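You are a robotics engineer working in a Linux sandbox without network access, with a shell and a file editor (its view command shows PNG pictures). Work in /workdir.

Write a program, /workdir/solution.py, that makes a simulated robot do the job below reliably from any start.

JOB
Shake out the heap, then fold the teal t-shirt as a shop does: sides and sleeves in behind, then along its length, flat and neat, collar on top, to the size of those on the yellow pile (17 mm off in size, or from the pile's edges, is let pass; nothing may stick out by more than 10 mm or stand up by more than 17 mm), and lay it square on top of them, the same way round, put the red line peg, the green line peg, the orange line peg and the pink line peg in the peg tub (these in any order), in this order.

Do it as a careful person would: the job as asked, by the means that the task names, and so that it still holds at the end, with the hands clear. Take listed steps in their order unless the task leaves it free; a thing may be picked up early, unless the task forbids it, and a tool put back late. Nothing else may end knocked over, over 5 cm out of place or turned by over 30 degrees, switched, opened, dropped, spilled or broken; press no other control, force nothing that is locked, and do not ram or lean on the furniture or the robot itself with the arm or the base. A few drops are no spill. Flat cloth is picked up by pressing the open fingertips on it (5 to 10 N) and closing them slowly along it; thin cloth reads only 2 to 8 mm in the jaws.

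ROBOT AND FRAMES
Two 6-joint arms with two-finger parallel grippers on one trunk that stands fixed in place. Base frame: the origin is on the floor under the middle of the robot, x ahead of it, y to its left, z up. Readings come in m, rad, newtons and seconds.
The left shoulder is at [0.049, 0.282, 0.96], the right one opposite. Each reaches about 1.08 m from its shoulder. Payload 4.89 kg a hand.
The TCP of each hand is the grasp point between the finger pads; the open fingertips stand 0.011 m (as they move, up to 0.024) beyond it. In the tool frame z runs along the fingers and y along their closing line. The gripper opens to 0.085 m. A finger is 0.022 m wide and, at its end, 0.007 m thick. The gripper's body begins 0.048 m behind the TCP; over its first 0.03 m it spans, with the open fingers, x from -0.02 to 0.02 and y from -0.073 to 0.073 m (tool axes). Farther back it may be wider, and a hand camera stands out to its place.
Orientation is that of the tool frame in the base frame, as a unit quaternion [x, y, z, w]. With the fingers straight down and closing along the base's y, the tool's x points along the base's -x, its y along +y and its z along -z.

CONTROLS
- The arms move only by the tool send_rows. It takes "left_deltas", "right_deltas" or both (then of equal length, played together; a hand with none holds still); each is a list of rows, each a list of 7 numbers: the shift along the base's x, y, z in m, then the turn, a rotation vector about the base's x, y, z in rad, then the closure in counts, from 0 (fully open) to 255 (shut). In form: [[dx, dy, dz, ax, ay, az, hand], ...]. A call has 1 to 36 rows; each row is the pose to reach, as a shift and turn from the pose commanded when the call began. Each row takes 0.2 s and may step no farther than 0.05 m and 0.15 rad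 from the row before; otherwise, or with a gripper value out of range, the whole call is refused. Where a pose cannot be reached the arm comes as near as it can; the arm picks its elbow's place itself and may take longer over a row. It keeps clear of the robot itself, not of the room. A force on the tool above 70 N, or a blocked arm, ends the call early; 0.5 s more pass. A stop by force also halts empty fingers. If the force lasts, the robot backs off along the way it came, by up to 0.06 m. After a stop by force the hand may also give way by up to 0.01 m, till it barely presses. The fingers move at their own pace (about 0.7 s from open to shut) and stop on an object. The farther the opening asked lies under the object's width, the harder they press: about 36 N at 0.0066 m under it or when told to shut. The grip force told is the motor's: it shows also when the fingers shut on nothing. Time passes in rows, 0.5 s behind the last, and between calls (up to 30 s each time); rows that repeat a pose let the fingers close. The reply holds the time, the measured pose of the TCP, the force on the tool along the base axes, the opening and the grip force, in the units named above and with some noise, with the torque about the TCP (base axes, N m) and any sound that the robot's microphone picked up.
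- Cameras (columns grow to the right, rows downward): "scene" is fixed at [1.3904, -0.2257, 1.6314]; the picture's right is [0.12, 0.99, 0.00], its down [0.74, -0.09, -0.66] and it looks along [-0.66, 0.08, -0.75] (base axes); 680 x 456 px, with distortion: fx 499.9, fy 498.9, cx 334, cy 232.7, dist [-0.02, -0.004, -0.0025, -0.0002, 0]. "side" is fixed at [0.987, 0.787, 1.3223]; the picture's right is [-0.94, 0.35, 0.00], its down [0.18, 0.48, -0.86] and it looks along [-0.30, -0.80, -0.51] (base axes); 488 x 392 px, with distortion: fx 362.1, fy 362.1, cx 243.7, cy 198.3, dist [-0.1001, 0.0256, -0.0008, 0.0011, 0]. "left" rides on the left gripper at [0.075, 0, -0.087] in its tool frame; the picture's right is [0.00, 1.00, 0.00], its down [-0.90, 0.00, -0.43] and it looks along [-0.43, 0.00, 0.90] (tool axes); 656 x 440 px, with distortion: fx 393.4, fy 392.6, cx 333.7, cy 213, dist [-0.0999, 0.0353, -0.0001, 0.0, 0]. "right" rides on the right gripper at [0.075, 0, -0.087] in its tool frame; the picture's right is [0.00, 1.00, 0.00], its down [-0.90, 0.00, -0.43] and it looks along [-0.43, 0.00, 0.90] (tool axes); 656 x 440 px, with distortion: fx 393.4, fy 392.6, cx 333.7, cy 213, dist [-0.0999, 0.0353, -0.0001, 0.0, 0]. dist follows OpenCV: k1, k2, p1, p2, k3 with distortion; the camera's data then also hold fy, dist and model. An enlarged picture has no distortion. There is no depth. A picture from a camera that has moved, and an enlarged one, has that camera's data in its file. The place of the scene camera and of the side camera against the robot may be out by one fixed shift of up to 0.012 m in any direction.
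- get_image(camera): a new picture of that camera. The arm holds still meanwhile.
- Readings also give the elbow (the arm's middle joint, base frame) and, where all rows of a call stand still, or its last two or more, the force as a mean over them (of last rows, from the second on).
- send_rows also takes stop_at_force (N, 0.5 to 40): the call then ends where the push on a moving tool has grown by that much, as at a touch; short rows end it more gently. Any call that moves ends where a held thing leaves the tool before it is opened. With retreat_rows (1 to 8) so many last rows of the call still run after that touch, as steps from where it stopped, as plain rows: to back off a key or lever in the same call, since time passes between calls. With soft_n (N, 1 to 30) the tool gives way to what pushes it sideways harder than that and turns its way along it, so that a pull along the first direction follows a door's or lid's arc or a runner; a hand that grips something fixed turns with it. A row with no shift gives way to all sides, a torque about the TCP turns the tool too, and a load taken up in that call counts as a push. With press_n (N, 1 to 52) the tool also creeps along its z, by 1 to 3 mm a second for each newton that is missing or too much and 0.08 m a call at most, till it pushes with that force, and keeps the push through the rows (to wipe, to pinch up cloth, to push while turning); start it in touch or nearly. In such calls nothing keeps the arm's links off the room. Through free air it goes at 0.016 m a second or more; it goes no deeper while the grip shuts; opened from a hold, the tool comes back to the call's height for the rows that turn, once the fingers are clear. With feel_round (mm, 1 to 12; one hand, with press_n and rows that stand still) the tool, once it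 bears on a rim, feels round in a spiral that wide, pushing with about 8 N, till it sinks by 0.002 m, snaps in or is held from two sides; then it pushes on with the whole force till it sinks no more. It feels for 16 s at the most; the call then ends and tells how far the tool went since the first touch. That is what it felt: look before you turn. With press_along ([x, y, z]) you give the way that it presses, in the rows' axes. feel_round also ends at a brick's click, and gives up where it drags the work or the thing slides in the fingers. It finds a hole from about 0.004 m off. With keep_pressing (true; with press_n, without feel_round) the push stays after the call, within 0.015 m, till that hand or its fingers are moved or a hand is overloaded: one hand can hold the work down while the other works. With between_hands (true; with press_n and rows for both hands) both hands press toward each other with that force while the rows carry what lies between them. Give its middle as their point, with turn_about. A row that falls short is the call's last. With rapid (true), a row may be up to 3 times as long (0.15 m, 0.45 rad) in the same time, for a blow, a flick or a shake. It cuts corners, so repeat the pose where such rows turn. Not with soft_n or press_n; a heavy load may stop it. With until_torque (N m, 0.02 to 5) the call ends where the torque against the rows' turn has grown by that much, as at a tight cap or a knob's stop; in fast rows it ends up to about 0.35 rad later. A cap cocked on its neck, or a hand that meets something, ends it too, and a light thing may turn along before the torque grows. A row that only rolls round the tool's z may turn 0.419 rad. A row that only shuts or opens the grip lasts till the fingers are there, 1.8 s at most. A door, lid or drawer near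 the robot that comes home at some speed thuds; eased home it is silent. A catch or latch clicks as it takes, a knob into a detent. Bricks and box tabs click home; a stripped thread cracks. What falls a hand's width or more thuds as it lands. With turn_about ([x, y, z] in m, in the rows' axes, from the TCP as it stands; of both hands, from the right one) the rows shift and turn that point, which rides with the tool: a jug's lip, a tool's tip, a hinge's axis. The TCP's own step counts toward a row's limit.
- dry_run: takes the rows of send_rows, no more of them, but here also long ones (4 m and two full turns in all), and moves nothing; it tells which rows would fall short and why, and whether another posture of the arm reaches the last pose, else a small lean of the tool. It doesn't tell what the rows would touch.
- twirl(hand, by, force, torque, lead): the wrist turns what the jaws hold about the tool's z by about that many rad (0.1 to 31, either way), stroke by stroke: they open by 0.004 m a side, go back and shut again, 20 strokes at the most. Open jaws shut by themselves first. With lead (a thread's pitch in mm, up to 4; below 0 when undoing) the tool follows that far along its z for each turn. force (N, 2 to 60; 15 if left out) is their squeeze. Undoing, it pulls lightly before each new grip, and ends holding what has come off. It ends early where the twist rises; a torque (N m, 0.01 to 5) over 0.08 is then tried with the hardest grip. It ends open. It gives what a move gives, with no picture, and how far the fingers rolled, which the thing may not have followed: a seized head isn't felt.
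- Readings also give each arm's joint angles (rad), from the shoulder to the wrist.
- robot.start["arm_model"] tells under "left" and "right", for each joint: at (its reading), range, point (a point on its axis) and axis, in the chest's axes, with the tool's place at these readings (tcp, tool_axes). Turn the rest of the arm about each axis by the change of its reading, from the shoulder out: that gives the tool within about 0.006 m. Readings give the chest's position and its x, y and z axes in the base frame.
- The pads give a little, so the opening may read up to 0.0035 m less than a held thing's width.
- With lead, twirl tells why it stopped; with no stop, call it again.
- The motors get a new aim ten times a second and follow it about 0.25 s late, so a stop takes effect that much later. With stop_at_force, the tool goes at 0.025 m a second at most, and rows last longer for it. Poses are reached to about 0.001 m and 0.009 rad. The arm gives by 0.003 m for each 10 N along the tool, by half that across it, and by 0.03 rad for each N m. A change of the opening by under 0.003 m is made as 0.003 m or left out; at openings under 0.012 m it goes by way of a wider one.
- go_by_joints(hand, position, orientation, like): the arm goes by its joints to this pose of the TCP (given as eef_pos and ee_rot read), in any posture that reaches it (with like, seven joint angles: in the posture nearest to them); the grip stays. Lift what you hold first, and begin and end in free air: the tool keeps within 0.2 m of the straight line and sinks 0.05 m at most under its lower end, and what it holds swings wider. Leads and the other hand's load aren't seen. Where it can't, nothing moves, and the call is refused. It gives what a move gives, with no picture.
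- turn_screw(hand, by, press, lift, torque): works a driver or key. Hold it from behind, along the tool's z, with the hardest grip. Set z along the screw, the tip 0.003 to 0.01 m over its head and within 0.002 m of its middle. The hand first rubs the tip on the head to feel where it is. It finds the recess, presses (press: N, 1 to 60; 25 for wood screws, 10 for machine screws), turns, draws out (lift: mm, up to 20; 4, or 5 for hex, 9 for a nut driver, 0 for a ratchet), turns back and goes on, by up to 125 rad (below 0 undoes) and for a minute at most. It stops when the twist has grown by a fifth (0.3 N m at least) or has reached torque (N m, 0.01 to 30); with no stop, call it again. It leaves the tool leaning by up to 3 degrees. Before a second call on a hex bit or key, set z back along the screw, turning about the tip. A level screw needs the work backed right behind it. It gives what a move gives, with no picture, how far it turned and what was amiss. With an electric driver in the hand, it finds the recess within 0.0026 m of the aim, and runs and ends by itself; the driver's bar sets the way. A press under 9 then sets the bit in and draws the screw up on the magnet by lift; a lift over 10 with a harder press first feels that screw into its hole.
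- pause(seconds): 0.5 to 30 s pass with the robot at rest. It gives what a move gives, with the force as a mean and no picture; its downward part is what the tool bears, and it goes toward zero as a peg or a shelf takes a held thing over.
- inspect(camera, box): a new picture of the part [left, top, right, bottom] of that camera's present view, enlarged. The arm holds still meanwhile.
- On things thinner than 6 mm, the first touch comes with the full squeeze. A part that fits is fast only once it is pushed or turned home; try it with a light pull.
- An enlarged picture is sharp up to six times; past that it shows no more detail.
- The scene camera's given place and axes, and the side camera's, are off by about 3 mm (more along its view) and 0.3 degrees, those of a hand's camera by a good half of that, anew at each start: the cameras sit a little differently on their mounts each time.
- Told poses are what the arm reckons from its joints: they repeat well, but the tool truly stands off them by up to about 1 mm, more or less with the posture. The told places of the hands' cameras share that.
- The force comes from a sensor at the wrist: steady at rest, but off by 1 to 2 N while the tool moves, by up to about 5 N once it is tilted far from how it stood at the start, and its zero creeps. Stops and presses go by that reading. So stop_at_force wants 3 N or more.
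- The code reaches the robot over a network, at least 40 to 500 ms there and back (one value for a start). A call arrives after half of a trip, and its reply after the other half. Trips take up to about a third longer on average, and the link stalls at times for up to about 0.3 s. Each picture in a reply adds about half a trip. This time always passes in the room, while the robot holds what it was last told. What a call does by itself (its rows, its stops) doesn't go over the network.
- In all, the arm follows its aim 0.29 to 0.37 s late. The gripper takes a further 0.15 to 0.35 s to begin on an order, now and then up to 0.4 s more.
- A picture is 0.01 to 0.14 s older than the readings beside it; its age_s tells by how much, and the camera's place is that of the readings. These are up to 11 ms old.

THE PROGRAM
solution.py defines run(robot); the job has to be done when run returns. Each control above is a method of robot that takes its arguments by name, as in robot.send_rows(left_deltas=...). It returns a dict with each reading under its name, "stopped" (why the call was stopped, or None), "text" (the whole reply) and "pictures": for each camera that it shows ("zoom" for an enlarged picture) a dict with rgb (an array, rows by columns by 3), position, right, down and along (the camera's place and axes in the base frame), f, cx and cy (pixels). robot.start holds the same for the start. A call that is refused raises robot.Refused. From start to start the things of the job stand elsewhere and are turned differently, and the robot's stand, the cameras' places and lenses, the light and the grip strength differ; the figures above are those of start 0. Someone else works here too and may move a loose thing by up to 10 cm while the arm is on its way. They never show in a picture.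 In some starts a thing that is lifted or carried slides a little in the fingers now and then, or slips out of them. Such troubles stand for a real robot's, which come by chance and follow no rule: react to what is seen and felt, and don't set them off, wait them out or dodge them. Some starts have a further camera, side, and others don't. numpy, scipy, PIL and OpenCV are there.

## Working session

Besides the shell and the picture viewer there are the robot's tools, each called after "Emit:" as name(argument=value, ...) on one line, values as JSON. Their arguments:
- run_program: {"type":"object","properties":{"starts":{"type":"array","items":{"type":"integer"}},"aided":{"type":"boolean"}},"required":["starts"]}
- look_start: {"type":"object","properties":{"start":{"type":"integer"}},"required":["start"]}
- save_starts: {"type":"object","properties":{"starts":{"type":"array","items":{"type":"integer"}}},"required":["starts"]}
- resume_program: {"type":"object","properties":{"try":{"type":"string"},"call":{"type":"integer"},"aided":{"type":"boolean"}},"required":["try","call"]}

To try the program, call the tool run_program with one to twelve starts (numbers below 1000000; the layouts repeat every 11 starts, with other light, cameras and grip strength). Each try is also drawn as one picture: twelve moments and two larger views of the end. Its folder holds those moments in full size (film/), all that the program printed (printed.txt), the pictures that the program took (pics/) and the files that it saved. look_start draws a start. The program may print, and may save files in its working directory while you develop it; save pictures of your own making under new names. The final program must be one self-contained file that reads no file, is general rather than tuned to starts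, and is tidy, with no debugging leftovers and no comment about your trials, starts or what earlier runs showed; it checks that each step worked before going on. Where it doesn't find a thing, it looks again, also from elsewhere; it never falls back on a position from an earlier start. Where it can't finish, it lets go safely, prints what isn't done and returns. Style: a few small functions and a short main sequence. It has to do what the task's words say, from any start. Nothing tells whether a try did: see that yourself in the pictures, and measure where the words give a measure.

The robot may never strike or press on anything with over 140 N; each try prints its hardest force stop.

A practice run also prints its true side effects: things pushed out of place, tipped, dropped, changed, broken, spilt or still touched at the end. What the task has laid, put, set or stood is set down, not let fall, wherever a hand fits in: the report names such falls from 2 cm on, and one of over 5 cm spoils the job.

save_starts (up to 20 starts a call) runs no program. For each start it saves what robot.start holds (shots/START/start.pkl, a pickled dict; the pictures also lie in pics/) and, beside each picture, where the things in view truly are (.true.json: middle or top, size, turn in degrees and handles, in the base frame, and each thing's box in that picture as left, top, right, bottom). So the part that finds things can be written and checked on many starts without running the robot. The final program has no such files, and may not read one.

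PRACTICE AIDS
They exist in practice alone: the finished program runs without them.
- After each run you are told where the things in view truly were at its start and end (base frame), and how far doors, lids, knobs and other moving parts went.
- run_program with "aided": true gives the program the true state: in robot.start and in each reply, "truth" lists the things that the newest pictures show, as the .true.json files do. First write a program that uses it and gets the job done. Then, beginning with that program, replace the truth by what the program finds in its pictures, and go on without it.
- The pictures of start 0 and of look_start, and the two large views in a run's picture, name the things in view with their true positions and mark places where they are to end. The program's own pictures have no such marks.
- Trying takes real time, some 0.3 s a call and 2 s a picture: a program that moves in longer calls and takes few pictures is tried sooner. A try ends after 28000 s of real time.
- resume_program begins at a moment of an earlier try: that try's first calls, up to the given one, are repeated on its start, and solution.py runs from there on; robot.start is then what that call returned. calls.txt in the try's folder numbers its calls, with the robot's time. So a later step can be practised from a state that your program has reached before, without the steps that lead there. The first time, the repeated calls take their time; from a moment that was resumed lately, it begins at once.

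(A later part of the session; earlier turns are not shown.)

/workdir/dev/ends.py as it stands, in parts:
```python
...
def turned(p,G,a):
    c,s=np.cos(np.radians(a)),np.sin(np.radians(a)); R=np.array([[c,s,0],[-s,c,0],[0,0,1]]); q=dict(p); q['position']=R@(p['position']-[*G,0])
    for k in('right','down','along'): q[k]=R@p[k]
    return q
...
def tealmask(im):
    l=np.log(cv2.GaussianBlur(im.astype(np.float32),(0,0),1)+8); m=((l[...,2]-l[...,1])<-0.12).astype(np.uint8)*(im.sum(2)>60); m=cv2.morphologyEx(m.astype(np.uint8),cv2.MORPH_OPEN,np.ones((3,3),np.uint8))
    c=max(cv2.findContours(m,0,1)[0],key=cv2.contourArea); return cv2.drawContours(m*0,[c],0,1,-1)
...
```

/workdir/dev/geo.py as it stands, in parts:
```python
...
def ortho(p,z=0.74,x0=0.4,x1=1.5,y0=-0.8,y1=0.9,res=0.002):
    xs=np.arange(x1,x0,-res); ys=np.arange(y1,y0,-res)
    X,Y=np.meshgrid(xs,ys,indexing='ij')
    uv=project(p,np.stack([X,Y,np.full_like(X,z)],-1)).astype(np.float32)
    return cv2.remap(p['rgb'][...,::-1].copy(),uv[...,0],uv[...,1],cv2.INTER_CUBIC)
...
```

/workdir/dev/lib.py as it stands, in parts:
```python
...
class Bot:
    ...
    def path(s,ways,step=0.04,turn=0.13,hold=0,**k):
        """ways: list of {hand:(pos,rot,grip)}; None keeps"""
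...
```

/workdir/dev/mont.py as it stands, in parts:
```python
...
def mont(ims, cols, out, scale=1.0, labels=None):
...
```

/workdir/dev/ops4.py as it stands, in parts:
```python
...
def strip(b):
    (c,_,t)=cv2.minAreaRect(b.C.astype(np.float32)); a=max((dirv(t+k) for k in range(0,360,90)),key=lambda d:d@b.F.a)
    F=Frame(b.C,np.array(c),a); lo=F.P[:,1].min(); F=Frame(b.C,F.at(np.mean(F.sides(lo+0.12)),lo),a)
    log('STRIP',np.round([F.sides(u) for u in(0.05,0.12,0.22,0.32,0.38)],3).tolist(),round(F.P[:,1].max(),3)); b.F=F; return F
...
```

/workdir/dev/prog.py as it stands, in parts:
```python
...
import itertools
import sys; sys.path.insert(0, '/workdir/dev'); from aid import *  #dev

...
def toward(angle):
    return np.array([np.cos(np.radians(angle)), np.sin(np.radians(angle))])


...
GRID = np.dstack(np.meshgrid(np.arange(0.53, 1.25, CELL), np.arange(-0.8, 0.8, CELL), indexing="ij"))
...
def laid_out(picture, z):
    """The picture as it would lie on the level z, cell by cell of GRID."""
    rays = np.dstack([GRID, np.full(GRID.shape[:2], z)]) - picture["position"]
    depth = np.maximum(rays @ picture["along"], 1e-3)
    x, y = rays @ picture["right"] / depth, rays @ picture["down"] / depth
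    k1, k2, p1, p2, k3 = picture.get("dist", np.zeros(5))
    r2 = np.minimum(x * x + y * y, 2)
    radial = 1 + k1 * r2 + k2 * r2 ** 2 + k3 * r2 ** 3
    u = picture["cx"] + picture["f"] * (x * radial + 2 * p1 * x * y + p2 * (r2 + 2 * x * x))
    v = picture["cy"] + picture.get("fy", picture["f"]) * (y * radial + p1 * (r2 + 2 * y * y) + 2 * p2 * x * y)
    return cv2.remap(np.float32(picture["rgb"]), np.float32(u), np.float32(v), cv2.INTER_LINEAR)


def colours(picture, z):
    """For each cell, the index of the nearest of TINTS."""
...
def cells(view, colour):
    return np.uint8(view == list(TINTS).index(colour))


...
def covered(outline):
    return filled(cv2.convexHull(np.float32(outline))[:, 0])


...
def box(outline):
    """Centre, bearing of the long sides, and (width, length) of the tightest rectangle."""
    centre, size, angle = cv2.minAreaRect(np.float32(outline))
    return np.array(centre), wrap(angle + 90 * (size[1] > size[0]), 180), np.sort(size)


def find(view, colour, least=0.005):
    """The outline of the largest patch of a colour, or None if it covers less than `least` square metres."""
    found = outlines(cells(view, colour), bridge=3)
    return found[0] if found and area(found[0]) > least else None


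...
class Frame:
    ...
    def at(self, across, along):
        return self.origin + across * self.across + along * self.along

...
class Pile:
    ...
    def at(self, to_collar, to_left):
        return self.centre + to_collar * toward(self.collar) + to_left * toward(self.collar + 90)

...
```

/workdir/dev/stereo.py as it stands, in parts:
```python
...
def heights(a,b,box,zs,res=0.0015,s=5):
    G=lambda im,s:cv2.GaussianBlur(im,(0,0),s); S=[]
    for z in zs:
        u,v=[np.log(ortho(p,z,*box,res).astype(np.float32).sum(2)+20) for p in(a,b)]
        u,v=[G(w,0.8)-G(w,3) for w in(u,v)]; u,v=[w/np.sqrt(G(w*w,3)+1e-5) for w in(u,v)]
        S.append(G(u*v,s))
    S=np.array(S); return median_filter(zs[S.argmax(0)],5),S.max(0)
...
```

Emit:
run_program(starts=[704,705,706,707,708,709,710,711,712,713,714,715], aided=true)

```text
start 704: the program ran to its end; ended at 693 s after 311 calls; force stops 0; side effects: none; picture: runs/017_start704/film.png
truly, at the start (base frame, m): teal t-shirt middle [0.958, -0.439, 0.772], its own corners (two of the hem, then the upper outer ends) [[0.941, -0.516, 0.741], [0.953, -0.444, 0.741], [1.066, -0.417, 0.741], [0.87, -0.471, 0.741]], the middle of its top edge [1.002, -0.364, 0.745], 21% lying open; red line peg middle [0.74, 0.374, 0.748], turned 36.0 degrees; tub top [0.905, 0.25, 0.752], turned -90.0 degrees; green line peg middle [0.788, 0.231, 0.756], turned -141.0 degrees; orange line peg middle [0.669, 0.309, 0.753], turned 90.0 degrees; pink line peg middle [0.728, 0.21, 0.756], turned -15.0 degrees; cream laundry board middle [0.83, 0.25, 0.744], turned -90.0 degrees; peg tub middle [0.905, 0.25, 0.77], turned -90.0 degrees; folded yellow t-shirt middle [0.718, -0.517, 0.771], turned -95.0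 degrees; folded yellow t-shirt middle [0.724, -0.523, 0.75], turned -97.0 degrees
truly, at the end (base frame, m): teal t-shirt middle [0.837, -0.06, 0.746], its own corners (two of the hem, then the upper outer ends) [[0.977, 0.091, 0.763], [0.842, 0.071, 0.742], [0.587, -0.047, 0.741], [0.99, -0.245, 0.765]], the middle of its top edge [0.764, -0.232, 0.742], 82% lying open; red line peg middle [0.74, 0.374, 0.748], turned 36.0 degrees; tub top [0.905, 0.25, 0.752], turned -90.0 degrees; green line peg middle [0.788, 0.231, 0.756], turned -141.0 degrees; orange line peg middle [0.669, 0.309, 0.753], turned 90.0 degrees; pink line peg middle [0.728, 0.21, 0.756], turned -15.0 degrees; folded yellow t-shirt middle [0.71, -0.513, 0.771], turned -96.0 degrees; folded yellow t-shirt middle [0.716, -0.512, 0.75], turned -97.0 degrees; peg tub middle [0.905, 0.25, 0.77], turned -90.0 degrees; cream laundry board middle [0.83, 0.25, 0.744], turned -90.0 degrees; brown parts board middle [1.195, 0.05, 0.571], turned -90.0 degrees
Folding: the shirt does not lie open

start 705: the program ran to its end; ended at 657 s after 293 calls; force stops 0; side effects: none; picture: runs/017_start705/film.png
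truly, at the start (base frame, m): teal t-shirt middle [1.018, -0.317, 0.772], its own corners (two of the hem, then the upper outer ends) [[1.038, -0.394, 0.741], [1.016, -0.324, 0.741], [1.105, -0.249, 0.741], [0.954, -0.386, 0.741]], the middle of its top edge [1.024, -0.23, 0.745], 20% lying open; red line peg middle [0.79, 0.49, 0.756], turned -10.0 degrees; tub top [0.905, 0.45, 0.752], turned -90.0 degrees; green line peg middle [0.744, 0.275, 0.748], turned 145.0 degrees; orange line peg middle [0.727, 0.538, 0.754], turned 42.0 degrees; pink line peg middle [0.728, 0.41, 0.756], turned -15.0 degrees; folded yellow t-shirt middle [0.746, -0.199, 0.771], turned -87.0 degrees; folded yellow t-shirt middle [0.752, -0.204, 0.75], turned -89.0 degrees
truly, at the end (base frame, m): teal t-shirt middle [0.794, 0.133, 0.748], its own corners (two of the hem, then the upper outer ends) [[0.936, -0.044, 0.747], [0.683, -0.073, 0.742], [0.652, 0.278, 0.743], [0.761, 0.203, 0.742]], the middle of its top edge [0.745, 0.32, 0.759], 60% lying open; red line peg middle [0.79, 0.49, 0.756], turned -10.0 degrees; tub top [0.905, 0.45, 0.752], turned -90.0 degrees; green line peg middle [0.597, 0.463, 0.748], turned 90.0 degrees; orange line peg middle [0.727, 0.538, 0.754], turned 42.0 degrees; pink line peg middle [0.728, 0.41, 0.756], turned -15.0 degrees; cream laundry board middle [0.83, 0.45, 0.744], turned -90.0 degrees; peg tub middle [0.905, 0.45, 0.77], turned -90.0 degrees; folded yellow t-shirt middle [0.747, -0.2, 0.771], turned -87.0 degrees; folded yellow t-shirt middle [0.752, -0.204, 0.75], turned -89.0 degrees
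Folding: the shirt does not lie open

start 706: the program ran to its end; ended at 796 s after 335 calls; force stops 0; side effects: none; picture: runs/017_start706/film.png
truly, at the start (base frame, m): teal t-shirt middle [1.022, -0.39, 0.772], its own corners (two of the hem, then the upper outer ends) [[1.033, -0.468, 0.741], [1.019, -0.397, 0.741], [1.117, -0.333, 0.741], [0.95, -0.45, 0.741]], the middle of its top edge [1.039, -0.304, 0.745], 20% lying open; red line peg middle [0.822, 0.401, 0.756], turned 86.0 degrees; tub top [0.937, 0.379, 0.752], turned -92.0 degrees; green line peg middle [0.758, 0.207, 0.748], turned 7.0 degrees; orange line peg middle [0.647, 0.364, 0.748], turned 156.0 degrees; pink line peg middle [0.759, 0.345, 0.756], turned -17.0 degrees; folded yellow t-shirt middle [0.72, -0.287, 0.771], turned -102.0 degrees; folded yellow t-shirt middle [0.724, -0.293, 0.75], turned -105.0 degrees; cream laundry board middle [0.862, 0.381, 0.744], turned -92.0 degrees
truly, at the end (base frame, m): teal t-shirt middle [0.826, 0.02, 0.749], its own corners (two of the hem, then the upper outer ends) [[0.812, 0.268, 0.751], [0.65, 0.102, 0.75], [0.731, -0.164, 0.747], [0.754, -0.005, 0.741]], the middle of its top edge [0.955, -0.112, 0.754], 55% lying open; red line peg middle [0.822, 0.401, 0.756], turned 86.0 degrees; tub top [0.937, 0.379, 0.752], turned -92.0 degrees; green line peg middle [0.602, 0.513, 0.748], turned 94.0 degrees; orange line peg middle [0.647, 0.364, 0.748], turned 156.0 degrees; pink line peg middle [0.759, 0.345, 0.756], turned -17.0 degrees; cream laundry board middle [0.862, 0.381, 0.744], turned -92.0 degrees; peg tub middle [0.937, 0.379, 0.77], turned -92.0 degrees; folded yellow t-shirt middle [0.72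, -0.287, 0.771], turned -102.0 degrees; folded yellow t-shirt middle [0.725, -0.293, 0.75], turned -105.0 degrees
Folding: the shirt does not lie open

start 707: the program ran to its end; ended at 735 s after 348 calls; force stops 0; side effects: none; picture: runs/017_start707/film.png
truly, at the start (base frame, m): teal t-shirt middle [0.959, -0.361, 0.772], its own corners (two of the hem, then the upper outer ends) [[0.984, -0.437, 0.741], [0.957, -0.369, 0.741], [1.042, -0.289, 0.741], [0.899, -0.434, 0.741]], the middle of its top edge [0.96, -0.275, 0.745], 20% lying open; red line peg middle [0.793, 0.418, 0.756], turned -10.0 degrees; tub top [0.908, 0.378, 0.752], turned -90.0 degrees; green line peg middle [0.798, 0.191, 0.748], turned 156.0 degrees; orange line peg middle [0.734, 0.474, 0.753], turned 23.0 degrees; pink line peg middle [0.722, 0.289, 0.754], turned -2.0 degrees; cream laundry board middle [0.833, 0.378, 0.744], turned -90.0 degrees; peg tub middle [0.908, 0.378, 0.77], turned -90.0 degrees; folded yellow t-shirt middle [0.726, -0.279, 0.771], turned -103.0 degrees; folded yellow t-shirt middle [0.731, -0.286, 0.75], turned -106.0 degrees
truly, at the end (base frame, m): teal t-shirt middle [0.721, -0.281, 0.797], its own corners (two of the hem, then the upper outer ends) [[0.803, -0.256, 0.788], [0.788, -0.33, 0.784], [0.771, -0.252, 0.805], [0.776, -0.32, 0.795]], the middle of its top edge [0.831, -0.311, 0.783], 28% lying open; red line peg middle [0.8, 0.412, 0.756], turned -8.0 degrees; tub top [0.917, 0.377, 0.752], turned -88.0 degrees; green line peg middle [0.598, 0.397, 0.748], turned 87.0 degrees; orange line peg middle [0.736, 0.473, 0.753], turned 28.0 degrees; pink line peg middle [0.601, 0.514, 0.748], turned 86.0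 degrees; folded yellow t-shirt middle [0.727, -0.28, 0.771], turned -103.0 degrees; folded yellow t-shirt middle [0.731, -0.286, 0.75], turned -106.0 degrees

start 708: the program ran to its end; ended at 624 s after 285 calls; force stops 0; side effects: none; picture: runs/017_start708/film.png
truly, at the start (base frame, m): teal t-shirt middle [0.982, -0.281, 0.772], its own corners (two of the hem, then the upper outer ends) [[1.006, -0.357, 0.741], [0.98, -0.289, 0.741], [1.065, -0.209, 0.741], [0.921, -0.354, 0.741]], the middle of its top edge [0.983, -0.195, 0.745], 20% lying open; red line peg middle [0.779, 0.445, 0.756], turned -127.0 degrees; tub top [0.853, 0.556, 0.75], turned 173.0 degrees; green line peg middle [0.795, 0.302, 0.748], turned 169.0 degrees; orange line peg middle [0.676, 0.499, 0.753], turned 161.0 degrees; pink line peg middle [0.698, 0.407, 0.756], turned 13.0 degrees; folded yellow t-shirt middle [0.7, -0.21, 0.771], turned -86.0 degrees; folded yellow t-shirt middle [0.707, -0.215, 0.75], turned -89.0 degrees
truly, at the end (base frame, m): teal t-shirt middle [0.698, -0.219, 0.799], its own corners (two of the hem, then the upper outer ends) [[0.752, -0.143, 0.785], [0.775, -0.267, 0.795], [0.765, -0.2, 0.788], [0.752, -0.232, 0.807]], the middle of its top edge [0.821, -0.226, 0.787], 29% lying open; red line peg middle [0.779, 0.445, 0.756], turned -127.0 degrees; tub top [0.853, 0.556, 0.75], turned 173.0 degrees; green line peg middle [0.599, 0.57, 0.748], turned 88.0 degrees; orange line peg middle [0.676, 0.499, 0.753], turned 161.0 degrees; pink line peg middle [0.698, 0.407, 0.756], turned 13.0 degrees; folded yellow t-shirt middle [0.7, -0.21, 0.771], turned -86.0 degrees; folded yellow t-shirt middle [0.707, -0.215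, 0.75], turned -89.0 degrees

start 709: the program ran to its end; ended at 363 s after 161 calls; force stops 0; side effects: none; picture: runs/017_start709/film.png
truly, at the start (base frame, m): teal t-shirt middle [0.988, -0.285, 0.772], its own corners (two of the hem, then the upper outer ends) [[0.991, -0.364, 0.741], [0.984, -0.292, 0.741], [1.087, -0.237, 0.741], [0.91, -0.339, 0.741]], the middle of its top edge [1.011, -0.201, 0.745], 21% lying open; red line peg middle [0.743, 0.583, 0.748], turned 4.0 degrees; tub top [0.862, 0.557, 0.75], turned -92.0 degrees; green line peg middle [0.79, 0.41, 0.756], turned 10.0 degrees; orange line peg middle [0.693, 0.575, 0.748], turned -176.0 degrees; pink line peg middle [0.707, 0.431, 0.756], turned -145.0 degrees; folded yellow t-shirt middle [0.699, -0.179, 0.771], turned -96.0 degrees; folded yellow t-shirt middle [0.704, -0.186, 0.75], turned -99.0 degrees
truly, at the end (base frame, m): teal t-shirt middle [0.807, 0.164, 0.749], its own corners (two of the hem, then the upper outer ends) [[0.93, -0.028, 0.756], [0.698, -0.04, 0.742], [0.668, 0.314, 0.742], [0.796, 0.259, 0.743]], the middle of its top edge [0.77, 0.332, 0.752], 54% lying open; red line peg middle [0.743, 0.583, 0.748], turned 4.0 degrees; tub top [0.869, 0.564, 0.75], turned -89.0 degrees; green line peg middle [0.595, 0.495, 0.748], turned 86.0 degrees; orange line peg middle [0.693, 0.575, 0.748], turned -176.0 degrees; pink line peg middle [0.599, 0.609, 0.748], turned -89.0 degrees
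Folding: a hand fell short

start 710: the program ran to its end; ended at 366 s after 163 calls; force stops 0; side effects: none; picture: runs/017_start710/film.png
truly, at the start (base frame, m): teal t-shirt middle [0.965, -0.367, 0.772], its own corners (two of the hem, then the upper outer ends) [[0.995, -0.441, 0.741], [0.964, -0.375, 0.741], [1.043, -0.289, 0.741], [0.91, -0.444, 0.741]], the middle of its top edge [0.96, -0.281, 0.745], 20% lying open; red line peg middle [0.857, 0.489, 0.748], turned 74.0 degrees; tub top [0.905, 0.35, 0.752], turned -90.0 degrees; green line peg middle [0.807, 0.325, 0.756], turned 175.0 degrees; orange line peg middle [0.743, 0.479, 0.748], turned 9.0 degrees; pink line peg middle [0.707, 0.3, 0.756], turned 1.0 degrees; cream laundry board middle [0.83, 0.35, 0.744], turned -90.0 degrees; peg tub middle [0.905, 0.35, 0.77], turned -90.0 degrees; folded yellow t-shirt middle [0.706, -0.416, 0.771], turned -82.0 degrees; folded yellow t-shirt middle [0.713, -0.421, 0.75], turned -85.0 degrees
truly, at the end (base frame, m): teal t-shirt middle [0.708, -0.412, 0.798], its own corners (two of the hem, then the upper outer ends) [[0.764, -0.314, 0.783], [0.788, -0.482, 0.797], [0.747, -0.381, 0.797], [0.778, -0.349, 0.79]], the middle of its top edge [0.823, -0.424, 0.79], 30% lying open; red line peg middle [0.857, 0.489, 0.748], turned 74.0 degrees; tub top [0.905, 0.35, 0.752], turned -90.0 degrees; green line peg middle [0.807, 0.325, 0.756], turned 175.0 degrees; orange line peg middle [0.743, 0.479, 0.748], turned 9.0 degrees; pink line peg middle [0.707, 0.3, 0.756], turned 1.0 degrees; folded yellow t-shirt middle [0.708, -0.417, 0.771], turned -82.0 degrees; folded yellow t-shirt middle [0.713, -0.421, 0.75],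 turned -85.0 degrees

start 711: the program ran to its end; ended at 492 s after 239 calls; force stops 0; side effects: none; picture: runs/017_start711/film.png
truly, at the start (base frame, m): teal t-shirt middle [1.012, -0.407, 0.772], its own corners (two of the hem, then the upper outer ends) [[1.028, -0.485, 0.741], [1.01, -0.415, 0.741], [1.103, -0.344, 0.741], [0.944, -0.473, 0.741]], the middle of its top edge [1.023, -0.321, 0.745], 21% lying open; red line peg middle [0.814, 0.381, 0.756], turned -156.0 degrees; tub top [0.93, 0.379, 0.752], turned -91.0 degrees; green line peg middle [0.763, 0.222, 0.748], turned -127.0 degrees; orange line peg middle [0.643, 0.384, 0.748], turned -91.0 degrees; pink line peg middle [0.753, 0.342, 0.756], turned -16.0 degrees; folded yellow t-shirt middle [0.72, -0.38, 0.771], turned -84.0 degrees; folded yellow t-shirt middle [0.726, -0.384, 0.75], turned -86.0 degrees
truly, at the end (base frame, m): teal t-shirt middle [0.723, -0.382, 0.795], its own corners (two of the hem, then the upper outer ends) [[0.801, -0.312, 0.789], [0.827, -0.432, 0.783], [0.779, -0.359, 0.797], [0.796, -0.302, 0.799]], the middle of its top edge [0.828, -0.399, 0.787], 30% lying open; red line peg middle [0.814, 0.381, 0.756], turned -156.0 degrees; tub top [0.93, 0.379, 0.752], turned -91.0 degrees; green line peg middle [0.74, 0.447, 0.756], turned -88.0 degrees; orange line peg middle [0.643, 0.384, 0.748], turned -91.0 degrees; pink line peg middle [0.753, 0.342, 0.756], turned -16.0 degrees; folded yellow t-shirt middle [0.72, -0.38, 0.771], turned -84.0 degrees; folded yellow t-shirt middle [0.727, -0.384, 0.75], turned -86.0 degrees

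start 712: the program ran to its end; ended at 697 s after 339 calls; force stops 0; side effects: none; picture: runs/017_start712/film.png
truly, at the start (base frame, m): teal t-shirt middle [0.993, -0.476, 0.772], its own corners (two of the hem, then the upper outer ends) [[0.992, -0.556, 0.741], [0.989, -0.483, 0.741], [1.095, -0.434, 0.741], [0.912, -0.526, 0.741]], the middle of its top edge [1.021, -0.394, 0.745], 20% lying open; red line peg middle [0.746, 0.395, 0.753], turned 61.0 degrees; tub top [0.905, 0.3, 0.752], turned -90.0 degrees; green line peg middle [0.765, 0.127, 0.748], turned -71.0 degrees; orange line peg middle [0.652, 0.326, 0.748], turned -8.0 degrees; pink line peg middle [0.717, 0.278, 0.756], turned -116.0 degrees; folded yellow t-shirt middle [0.702, -0.345, 0.771], turned -86.0 degrees; folded yellow t-shirt middle [0.709, -0.35, 0.75], turned -88.0 degrees; cream laundry board middle [0.83, 0.3, 0.744], turned -90.0 degrees
truly, at the end (base frame, m): teal t-shirt middle [0.828, -0.088, 0.75], its own corners (two of the hem, then the upper outer ends) [[0.627, -0.067, 0.742], [0.828, -0.1, 0.751], [0.89, -0.153, 0.781], [0.803, 0.163, 0.751]], the middle of its top edge [0.739, -0.08, 0.742], 45% lying open; red line peg middle [0.746, 0.395, 0.753], turned 61.0 degrees; tub top [0.905, 0.3, 0.752], turned -90.0 degrees; green line peg middle [0.604, 0.432, 0.748], turned -86.0 degrees; orange line peg middle [0.652, 0.326, 0.748], turned -8.0 degrees; pink line peg middle [0.717, 0.278, 0.756], turned -116.0 degrees; cream laundry board middle [0.83, 0.3, 0.744], turned -90.0 degrees; peg tub middle [0.905, 0.3, 0.77], turned -90.0 degrees; folded yellow t-shirt middle [0.703, -0.346, 0.771], turned -86.0 degrees; folded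 yellow t-shirt middle [0.709, -0.35, 0.75], turned -88.0 degrees
Folding: the shirt does not lie open

start 713: the program ran to its end; ended at 773 s after 339 calls; force stops 0; side effects: none; picture: runs/017_start713/film.png
truly, at the start (base frame, m): teal t-shirt middle [0.951, -0.343, 0.772], its own corners (two of the hem, then the upper outer ends) [[0.97, -0.42, 0.741], [0.949, -0.35, 0.741], [1.04, -0.277, 0.741], [0.885, -0.41, 0.741]], the middle of its top edge [0.959, -0.256, 0.745], 21% lying open; red line peg middle [0.829, 0.361, 0.756], turned 171.0 degrees; tub top [0.93, 0.37, 0.752], turned -85.0 degrees; green line peg middle [0.773, 0.189, 0.748], turned -137.0 degrees; orange line peg middle [0.794, 0.439, 0.756], turned 175.0 degrees; pink line peg middle [0.717, 0.322, 0.756], turned -51.0 degrees; folded yellow t-shirt middle [0.717, -0.303, 0.771], turned -65.0 degrees; folded yellow t-shirt middle [0.725, -0.306, 0.75], turned -68.0 degrees; cream laundry board middle [0.855, 0.363, 0.744], turned -85.0 degrees
truly, at the end (base frame, m): teal t-shirt middle [0.801, 0.041, 0.75], its own corners (two of the hem, then the upper outer ends) [[0.789, -0.176, 0.742], [0.92, -0.111, 0.778], [0.674, 0.056, 0.757], [0.623, 0.122, 0.743]], the middle of its top edge [0.827, 0.245, 0.758], 53% lying open; red line peg middle [0.829, 0.361, 0.756], turned 171.0 degrees; tub top [0.93, 0.37, 0.752], turned -85.0 degrees; green line peg middle [0.604, 0.504, 0.748], turned -91.0 degrees; orange line peg middle [0.794, 0.439, 0.756], turned 175.0 degrees; pink line peg middle [0.717, 0.322, 0.756], turned -51.0 degrees; cream laundry board middle [0.855, 0.363, 0.744], turned -85.0 degrees; peg tub middle [0.93, 0.37, 0.77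], turned -85.0 degrees; folded yellow t-shirt middle [0.719, -0.304, 0.771], turned -65.0 degrees; folded yellow t-shirt middle [0.725, -0.306, 0.75], turned -68.0 degrees
Folding: the shirt does not lie open

start 714: the program ran to its end; ended at 775 s after 343 calls; force stops 0; side effects: none; picture: runs/017_start714/film.png
truly, at the start (base frame, m): teal t-shirt middle [0.968, -0.463, 0.772], its own corners (two of the hem, then the upper outer ends) [[0.984, -0.541, 0.741], [0.966, -0.471, 0.741], [1.059, -0.4, 0.741], [0.9, -0.529, 0.741]], the middle of its top edge [0.979, -0.377, 0.745], 21% lying open; red line peg middle [0.79, 0.29, 0.756], turned -10.0 degrees; tub top [0.905, 0.25, 0.752], turned -90.0 degrees; green line peg middle [0.804, 0.104, 0.748], turned 61.0 degrees; orange line peg middle [0.705, 0.343, 0.753], turned 54.0 degrees; pink line peg middle [0.687, 0.195, 0.756], turned -58.0 degrees; cream laundry board middle [0.83, 0.25, 0.744], turned -90.0 degrees; peg tub middle [0.905, 0.25, 0.77], turned -90.0 degrees; folded yellow t-shirt middle [0.691, -0.411, 0.771], turned -89.0 degrees; folded yellow t-shirt middle [0.697, -0.417, 0.75], turned -91.0 degrees
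truly, at the end (base frame, m): teal t-shirt middle [0.821, -0.14, 0.752], its own corners (two of the hem, then the upper outer ends) [[0.676, -0.09, 0.749], [0.799, 0.085, 0.742], [0.665, -0.162, 0.741], [0.856, -0.285, 0.765]], the middle of its top edge [0.9, -0.222, 0.742], 47% lying open; red line peg middle [0.79, 0.29, 0.756], turned -10.0 degrees; tub top [0.905, 0.25, 0.752], turned -90.0 degrees; green line peg middle [0.598, 0.269, 0.748], turned 89.0 degrees; orange line peg middle [0.705, 0.343, 0.753], turned 54.0 degrees; pink line peg middle [0.687, 0.195, 0.756], turned -58.0 degrees; cream laundry board middle [0.83, 0.25, 0.744], turned -90.0 degrees; peg tub middle [0.905, 0.25, 0.77], turned -90.0 degrees; folded yellow t-shirt middle [0.691, -0.413, 0.771], turned -88.0 degrees; folded yellow t-shirt middle [0.697, -0.417, 0.75], turned -91.0 degrees
Folding: the shirt does not lie open

start 715: the program ran to its end; ended at 569 s after 267 calls; force stops 0; side effects: none; picture: runs/017_start715/film.png
truly, at the start (base frame, m): teal t-shirt middle [0.958, -0.439, 0.772], its own corners (two of the hem, then the upper outer ends) [[0.941, -0.516, 0.741], [0.953, -0.444, 0.741], [1.066, -0.417, 0.741], [0.87, -0.471, 0.741]], the middle of its top edge [1.002, -0.364, 0.745], 21% lying open; red line peg middle [0.74, 0.374, 0.748], turned 36.0 degrees; tub top [0.905, 0.25, 0.752], turned -90.0 degrees; green line peg middle [0.788, 0.231, 0.756], turned -141.0 degrees; orange line peg middle [0.669, 0.309, 0.753], turned 90.0 degrees; pink line peg middle [0.728, 0.21, 0.756], turned -15.0 degrees; cream laundry board middle [0.83, 0.25, 0.744], turned -90.0 degrees; folded yellow t-shirt middle [0.718, -0.517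, 0.771], turned -95.0 degrees; peg tub middle [0.905, 0.25, 0.77], turned -90.0 degrees; folded yellow t-shirt middle [0.724, -0.523, 0.75], turned -97.0 degrees
truly, at the end (base frame, m): teal t-shirt middle [0.702, -0.525, 0.799], its own corners (two of the hem, then the upper outer ends) [[0.768, -0.507, 0.787], [0.794, -0.606, 0.793], [0.758, -0.508, 0.799], [0.761, -0.549, 0.793]], the middle of its top edge [0.791, -0.538, 0.784], 26% lying open; red line peg middle [0.74, 0.374, 0.748], turned 36.0 degrees; tub top [0.905, 0.25, 0.752], turned -90.0 degrees; green line peg middle [0.788, 0.231, 0.756], turned -141.0 degrees; orange line peg middle [0.669, 0.309, 0.753], turned 90.0 degrees; pink line peg middle [0.728, 0.21, 0.756], turned -15.0 degrees; folded yellow t-shirt middle [0.709, -0.513, 0.771], turned -97.0 degrees; folded yellow t-shirt middle [0.716, -0.511, 0.75], turned -97.0 degrees
```

```bash
cd /workdir; rm -f v/a.png; python3 dev/ends.py 017; cat > dev/flow.py <<'E'
import sys,glob,re
for D in sorted(sum([glob.glob(f'/workdir/runs/{a}*') for a in sys.argv[1:]],[])):
    out=D.split('start')[-1]
    for l in open(D+'/log.txt'):
        n=[float(v) for v in re.findall(r'-?\d+\.?\d*(?:e-?\d+)?',l[4:])] if l[:3] in('FIT','PIN','UNR','CLO','TIP') else []
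        if l.startswith('VARY'): out+='\n   '
        elif l.startswith('FIT2'): out+=' F2:%.1f'%(n[0]*1e3)
        elif l.startswith('FIT'): out+=' F:%.0f/%.0f/%.0f%s%d'%(n[0]*1e3,n[1]*1e3,n[2]*1e3,'u' if 'True' in l else 'd',n[5])
        elif l.startswith('PINCH') and n[0]>0: out+=' re%d'%n[0]
        elif l.startswith('TIP'): out+=' tip%d'%n[-1]
        elif l.startswith(('UNR','CLO')): out+=' '+l.strip().replace('UNREACH','U').replace(' move ','m')
        elif l.startswith('TROUBLE'): out+=' !'+l[8:60].strip()
        elif l.startswith('END'): out+=' END'
        elif l.startswith('Trace'): out+=' CRASH'
    print(out)
E
python3 dev/flow.py 017
```

```text
704.0 222x223 far-3 near-3 left+15 right+18 w[178 193 217 212] h[27 36 39] top 43 f (83 86) inset 43 tauty 1 strip 176 176 172 177 185 Y 81 67
705.0 209x227 far-4 near+2 left+21 right-2 w[175 184 200 205] h[30 41 45] top 47 f (83 86) inset 52 tauty 1 strip 177 176 167 178 184 Y 72 6
706.0 218x229 far+6 near-5 left+14 right+15 w[191 197 216 208] h[29 38 42] top 41 f (88 88) inset 43 tauty 1 strip 186 188 179 187 191 Y 76 61
707.0 217x224 far-4 near-1 left+15 right+13 w[185 193 212 203] h[23 29 32] top 39 f (88 88) inset 52 tauty 1 strip 188 183 183 184 187 Y 61 79
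707.1 199x224 far+1 near-5 left+3 right+7 w[167 175 192 199] h[26 29 32] top 36 f (78 8) inset 43 tauty 1 wy 46 strip 158 165 168 170 173 Y 61 65
708.0 200x227 far-2 near-1 left+1 right+10 w[164 184 193 196] h[32 47 50] top 51 f (78 8) inset 43 tauty 02 strip 169 172 163 174 180 Y 65 61
708.1 209x224 far+8 near-12 left-1 right+21 w[180 196 209 181] h[32 41 44] top 43 f (78 8) inset 52 tauty 1 wy 46 strip 161 165 158 172 182 Y 51 54
709.0 194x223 far-3 near-3 left+4 right+1 w[164 173 188 194] h[30 45 50] top 52 f (78 8) inset 52 tauty 02 strip 168 170 168 175 174 Y 67 65
710.0 216x232 far+7 near-4 left+12 right+15 w[180 191 211 206] h[24 32 39] top 43 f (83 86) inset 43 tauty 02 strip 178 179 177 179 185 Y 72 6
710.1 224x224 far+6 near-10 left+24 right+12 w[168 197 217 209] h[26 35 38] top 44 f (83 86) inset 52 tauty 1 wy 46 strip 176 177 169 173 183 Y 76 6
711.0 193x235 far+7 near-1 left+2 right+2 w[164 173 188 193] h[27 36 39] top 42 f (83 86) inset 52 tauty 02 strip 174 173 170 179 186 Y 64 59
711.1 232x222 far+6 near-12 left+15 right+27 w[184 198 227 220] h[24 32 39] top 44 f (88 88) inset 43 tauty 1 wy 46 strip 185 181 182 185 190 Y 53 55
712.0 212x232 far+3 near-1 left+2 right+21 w[178 186 205 209] h[26 42 48] top 52 f (88 88) inset 43 tauty 02 strip 193 185 175 183 189 Y 64 61
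713.0 226x222 far-3 near-4 left+11 right+26 w[191 197 215 216] h[17 27 32] top 41 f (88 88) inset 52 tauty 02 strip 184 187 189 192 198 Y 53 59
714.0 204x241 far+7 near+5 left+1 right+14 w[179 190 200 199] h[32 38 41] top 44 f (78 8) inset 43 tauty 1 strip 162 174 171 170 182 Y 52 6
715.0 190x227 far-1 near-2 left-1 right+2 w[166 170 186 185] h[27 36 39] top 41 f (78 8) inset 52 tauty 1 strip 166 165 158 164 168 Y 63 6
715.1 197x221 far-3 near-5 left-3 right+10 w[172 178 191 194] h[29 36 39] top 44 f (83 86) inset 43 tauty 02 wy 46 strip 179 178 173 177 180 Y 6 69
704
    F:24/17/16d143 tip0 F:10/4/11u64 F:6/5/4u110 F2:4.6 END
    F:16/13/12d51 tip0 F:21/14/11d-71 tip0 F:18/12/13d49 tip0 F:21/12/11d48 tip0 F:16/8/13u80 tip0 F:19/10/11d103 tip0 F:18/14/14d61 tip0 F:12/12/3d-16 tip1 F:16/10/9d53 tip0 F:7/3/12d61 !the shirt does not lie open
705
    F:23/16/16d-24 tip0 F:8/2/11u59 F:6/3/7u110 re1 F2:6.2 END
    F:19/11/11u48 tip0 U 0.05 U 0.125 U 0.051 F:17/13/13d87 tip0 U 0.035 U 0.111 U 0.069 F:20/15/8d24 tip0 U 0.105 U 0.064 U 0.029 F:21/13/7d19 tip0 U 0.022 U 0.095 U 0.098 U 0.011 F:19/12/12d29 tip0 U 0.021 U 0.093 U 0.108 U 0.018 F:20/14/6d5 tip1 F:9/4/11u53 F:9/4/6u113 F:8/4/6u112 tip1 F:16/8/14d59 tip0 U 0.036 U 0.11 U 0.114 U 0.027 !the shirt does not lie open
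706
    F:23/16/16d-30 tip0 F:8/3/11u61 F:4/3/4u107 F2:4.9 END
    F:20/14/13d48 tip0 U 0.063 F:19/15/11d113 tip0 U 0.037 U 0.065 F:18/14/11d31 tip0 U 0.043 U 0.091 F:16/9/14d103 tip0 U 0.018 U 0.083 F:19/16/11u14 tip0 U 0.055 U 0.045 F:18/15/14d109 tip0 U 0.071 U 0.013 F:18/15/13u135 tip0 U 0.057 U 0.024 F:19/14/16d111 tip0 U 0.045 U 0.046 F:17/16/16u113 tip0 U 0.032 U 0.077 F:21/15/15d27 tip0 U 0.008 U 0.072 !the shirt does not lie open
707
    F:24/17/16d-167 tip0 F:8/4/12u63 F:5/4/4u108 re1 F2:4.0 re1 END
    F:13/14/13d124 tip0 U 0.061 U 0.051 F:18/14/14d43 tip0 U 0.044 U 0.093 F:20/15/16d-62 tip0 U 0.054 U 0.027 F:18/14/7d37 tip0 U 0.005 U 0.033 U 0.082 F:19/14/12d14 tip0 U 0.044 U 0.078 F:15/12/2d-15 tip1 F:15/9/11d53 tip0 U 0.002 U 0.078 U 0.046 F:8/5/12d64 F:6/6/6u71 F:6/4/2u106 F2:3.2 END
708
    F:23/16/17d-20 tip0 F:10/3/11u61 F:5/3/12u112 F:6/5/4u109 re1 F2:4.6 Um0.008 END
    F:18/16/15u100 tip0 U 0.006 U 0.071 U 0.121 U 0.027 F:17/11/8d-65 tip0 U 0.009 U 0.103 U 0.069 F:15/7/14u82 tip0 U 0.025 U 0.102 U 0.059 F:18/12/4d61 tip1 F:12/7/11d55 tip0 U 0.025 U 0.099 U 0.107 U 0.018 F:8/2/12u57 F:5/3/5u112 re1 F2:5.8 re1 END
709
    F:23/16/16d-34 tip0 F:9/3/12u59 F:6/3/4u112 U 0.004 F2:4.4 re1 END
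    F:16/14/13u134 tip0 U 0.019 U 0.064 U 0.001 U 0.14 U 0.041 U 0.122 U 0.019 F:16/10/15d102 tip0 U 0.053 U 0.13 U 0.008 U 0.109 U 0.029 Um0.041 !a hand fell short
710
    F:24/17/17d-155 tip0 F:7/2/12u61 F:4/2/3u109 F2:4.5 END
    re1 re2 F:13/4/14d111 F:5/3/2u75 F:4/4/4u110 F2:4.7 END
711
    F:23/16/16d-28 tip0 F:8/3/12u59 F:5/4/5u110 re1 F2:5.4 END Um0.01
    F:15/14/10u133 tip0 U 0.056 F:15/13/5d-12 tip1 F:16/9/11d47 tip0 U 0.036 U 0.002 F:10/3/10d55 F:9/6/4u66 F:6/4/2u107 F2:5.0 END Um0.012
712
    F:24/16/16d175 tip0 F:8/3/12u62 F:4/2/3u107 F2:3.7 END
    F:18/15/8u51 tip0 U 0.013 U 0.027 F:16/13/11d-6 tip0 U 0.014 F:18/10/13d47 tip0 U 0.015 F:16/13/10d-3 tip0 U 0.008 F:15/7/10d45 tip0 U 0.002 U 0.008 F:19/12/11d43 tip0 U 0.025 F:17/10/15u101 tip0 U 0.023 F:15/16/12d117 tip0 U 0.046 F:20/14/5d25 tip1 F:17/13/10d31 tip0 U 0.043 !the shirt does not lie open
713
    F:24/17/17d-171 tip0 F:8/3/12u60 F:5/4/4u109 F2:4.9 END
    re1 re2 F:14/6/15d116 tip0 U 0.012 U 0.087 U 0.016 F:16/13/10d53 tip0 U 0.016 U 0.08 F:18/14/12d17 tip0 U 0.011 U 0.084 U 0.005 F:17/11/15u109 tip0 U 0.026 U 0.089 F:16/14/16d107 tip0 U 0.016 U 0.066 F:19/17/4d63 tip1 F:16/14/12u17 tip0 U 0.033 U 0.106 U 0.025 F:12/11/2d-15 tip1 F:15/10/10d49 tip0 U 0.058 U 0.055 F:8/6/11u62 tip0 U 0.064 U 0.017 !the shirt does not lie open
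714
    F:24/17/16d-173 tip0 F:11/5/11u60 F:5/4/6u110 re1 re2 F2:7.5 END
    F:17/11/11d57 tip0 F:18/11/11u-2 tip0 F:19/14/9d48 tip0 F:16/8/15u96 tip0 F:16/7/12u126 tip0 F:17/11/14d89 tip0 F:18/10/10d48 tip0 F:16/12/13d48 tip0 F:18/15/14d15 tip0 F:17/14/13d51 tip0 !the shirt does not lie open
715
    F:24/17/16d143 tip0 F:8/3/12u61 F:4/2/3u106 F2:4.6 U 0.005 END
    F:20/16/8d21 tip0 F:17/10/17d61 tip0 F:17/13/17d106 tip0 F:18/16/3d61 tip1 F:15/9/11d48 tip0 F:8/3/12u59 F:6/4/3u109 F2:5.4 END
```

View /workdir/v/a.png

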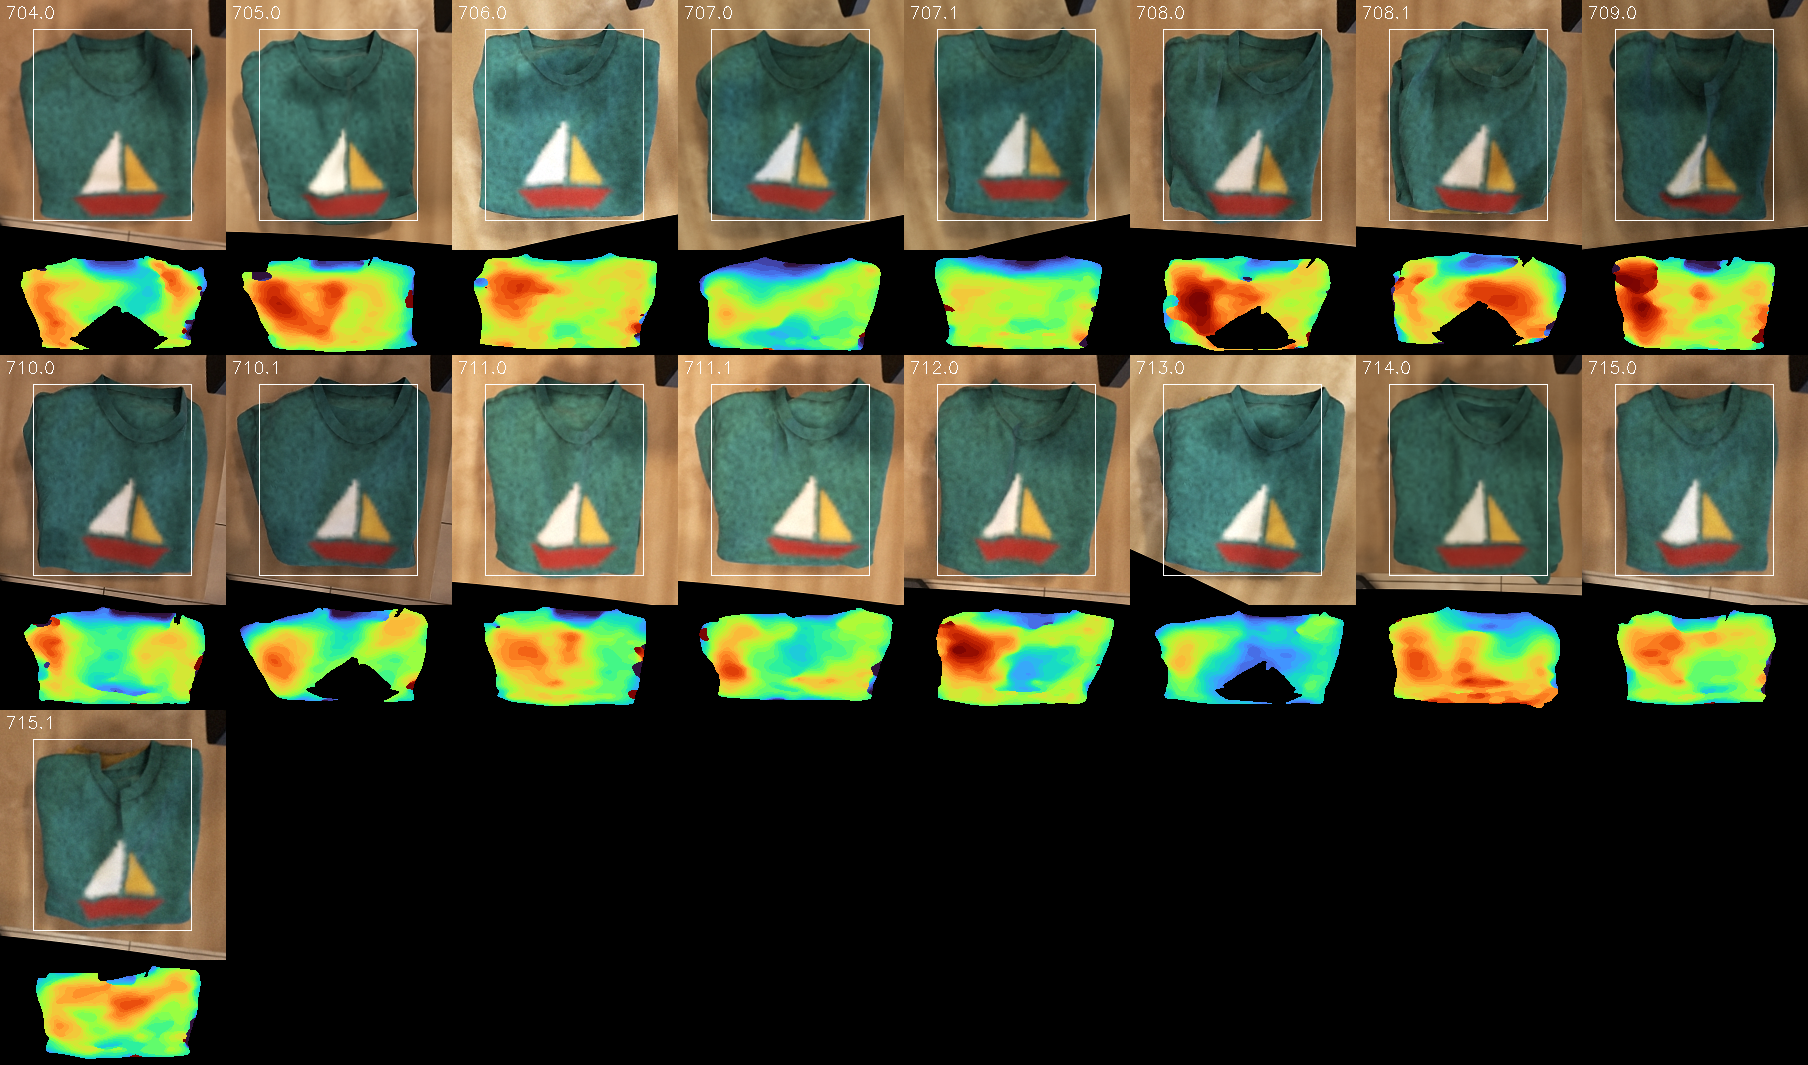

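```bash
cd /workdir; cat > dev/strips.py <<'E'
import sys,glob,re; sys.path.insert(0,'/workdir/dev')
from geo import *; from mont import *; from stereo import heights; from surv import at; from ends import turned,tealmask
import prog as P
A=[];L=[]
for D in sorted(sum([glob.glob(f'/workdir/runs/{a}*') for a in sys.argv[1:]],[])):
    for j,(l,r) in enumerate(at(D,'STRIP','all')):
        mid=(l['position'][1]+r['position'][1])/2; v=np.where(P.GRID[...,1]>mid,P.colours(l,0.75),P.colours(r,0.75)); o=P.find(v,'teal'); c,ax,_=P.box(o); az=ax%180-180
        a,b=turned(l,c,az),turned(r,c,az); B=(-0.23,0.23,-0.11,0.11); res=0.0016
        H,q=heights(a,b,B,np.arange(0.738,0.79,0.0015),res,5); im=ortho(b,0.752,*B,res); m=tealmask(im)
        V=cv2.applyColorMap(np.clip((H-0.74)/0.035*255,0,255).astype(np.uint8),cv2.COLORMAP_TURBO); V[m==0]=0; k=cv2.erode(m,np.ones((11,11),np.uint8))>0; k[130:]=0
        red=P.GRID[(P.covered(o)&P.cells(v,'red'))>0].mean(0)-c
        print(D[-3:],j,np.percentile((H[k]-0.74)*1e3,[50,90,97]).round(),'print left',round(red@P.toward(az+90)*1e3),end=' | ')
        A.append(np.vstack([im[:180],V])); L.append(D[-3:]+'.%d'%j)
mont(A,14,'/workdir/v/a.png',1,L)
E
rm -f v/a.png; python3 dev/strips.py 013 017
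```

```text
684 0 [10. 19. 23.] print left -12 | 685 0 [16. 22. 26.] print left -15 | 686 0 [13. 29. 35.] print left -18 | 687 0 [23. 49. 49.] print left -2 | 689 0 [20. 26. 28.] print left -1 | 690 0 [17. 23. 25.] print left 6 | 691 0 [13. 22. 32.] print left -13 | 692 0 [10. 44. 49.] print left -8 | 699 0 [16. 26. 41.] print left -4 | 700 0 [16. 23. 25.] print left -12 | 704 0 [ 8. 13. 19.] print left -5 | 705 0 [ 4. 14. 41.] print left -4 | 706 0 [19. 47. 49.] print left -1 | 707 0 [20. 23. 25.] print left -8 | 707 1 [22. 28. 31.] print left -8 | 708 0 [23. 35. 38.] print left -4 | 708 1 [28. 37. 42.] print left -10 | 709 0 [16. 29. 43.] print left -14 | 710 0 [13. 19. 23.] print left -12 | 710 1 [13. 22. 28.] print left -17 | 711 0 [19. 28. 31.] print left -4 | 711 1 [13. 19. 20.] print left -17 | 712 0 [19. 26. 31.] print left -1 | 713 0 [ 1.  7. 10.] print left -13 | 714 0 [22. 34. 38.] print left -5 | 715 0 [10. 26. 40.] print left 0 | 715 1 [ 7. 34. 47.] print left 0 | 
```

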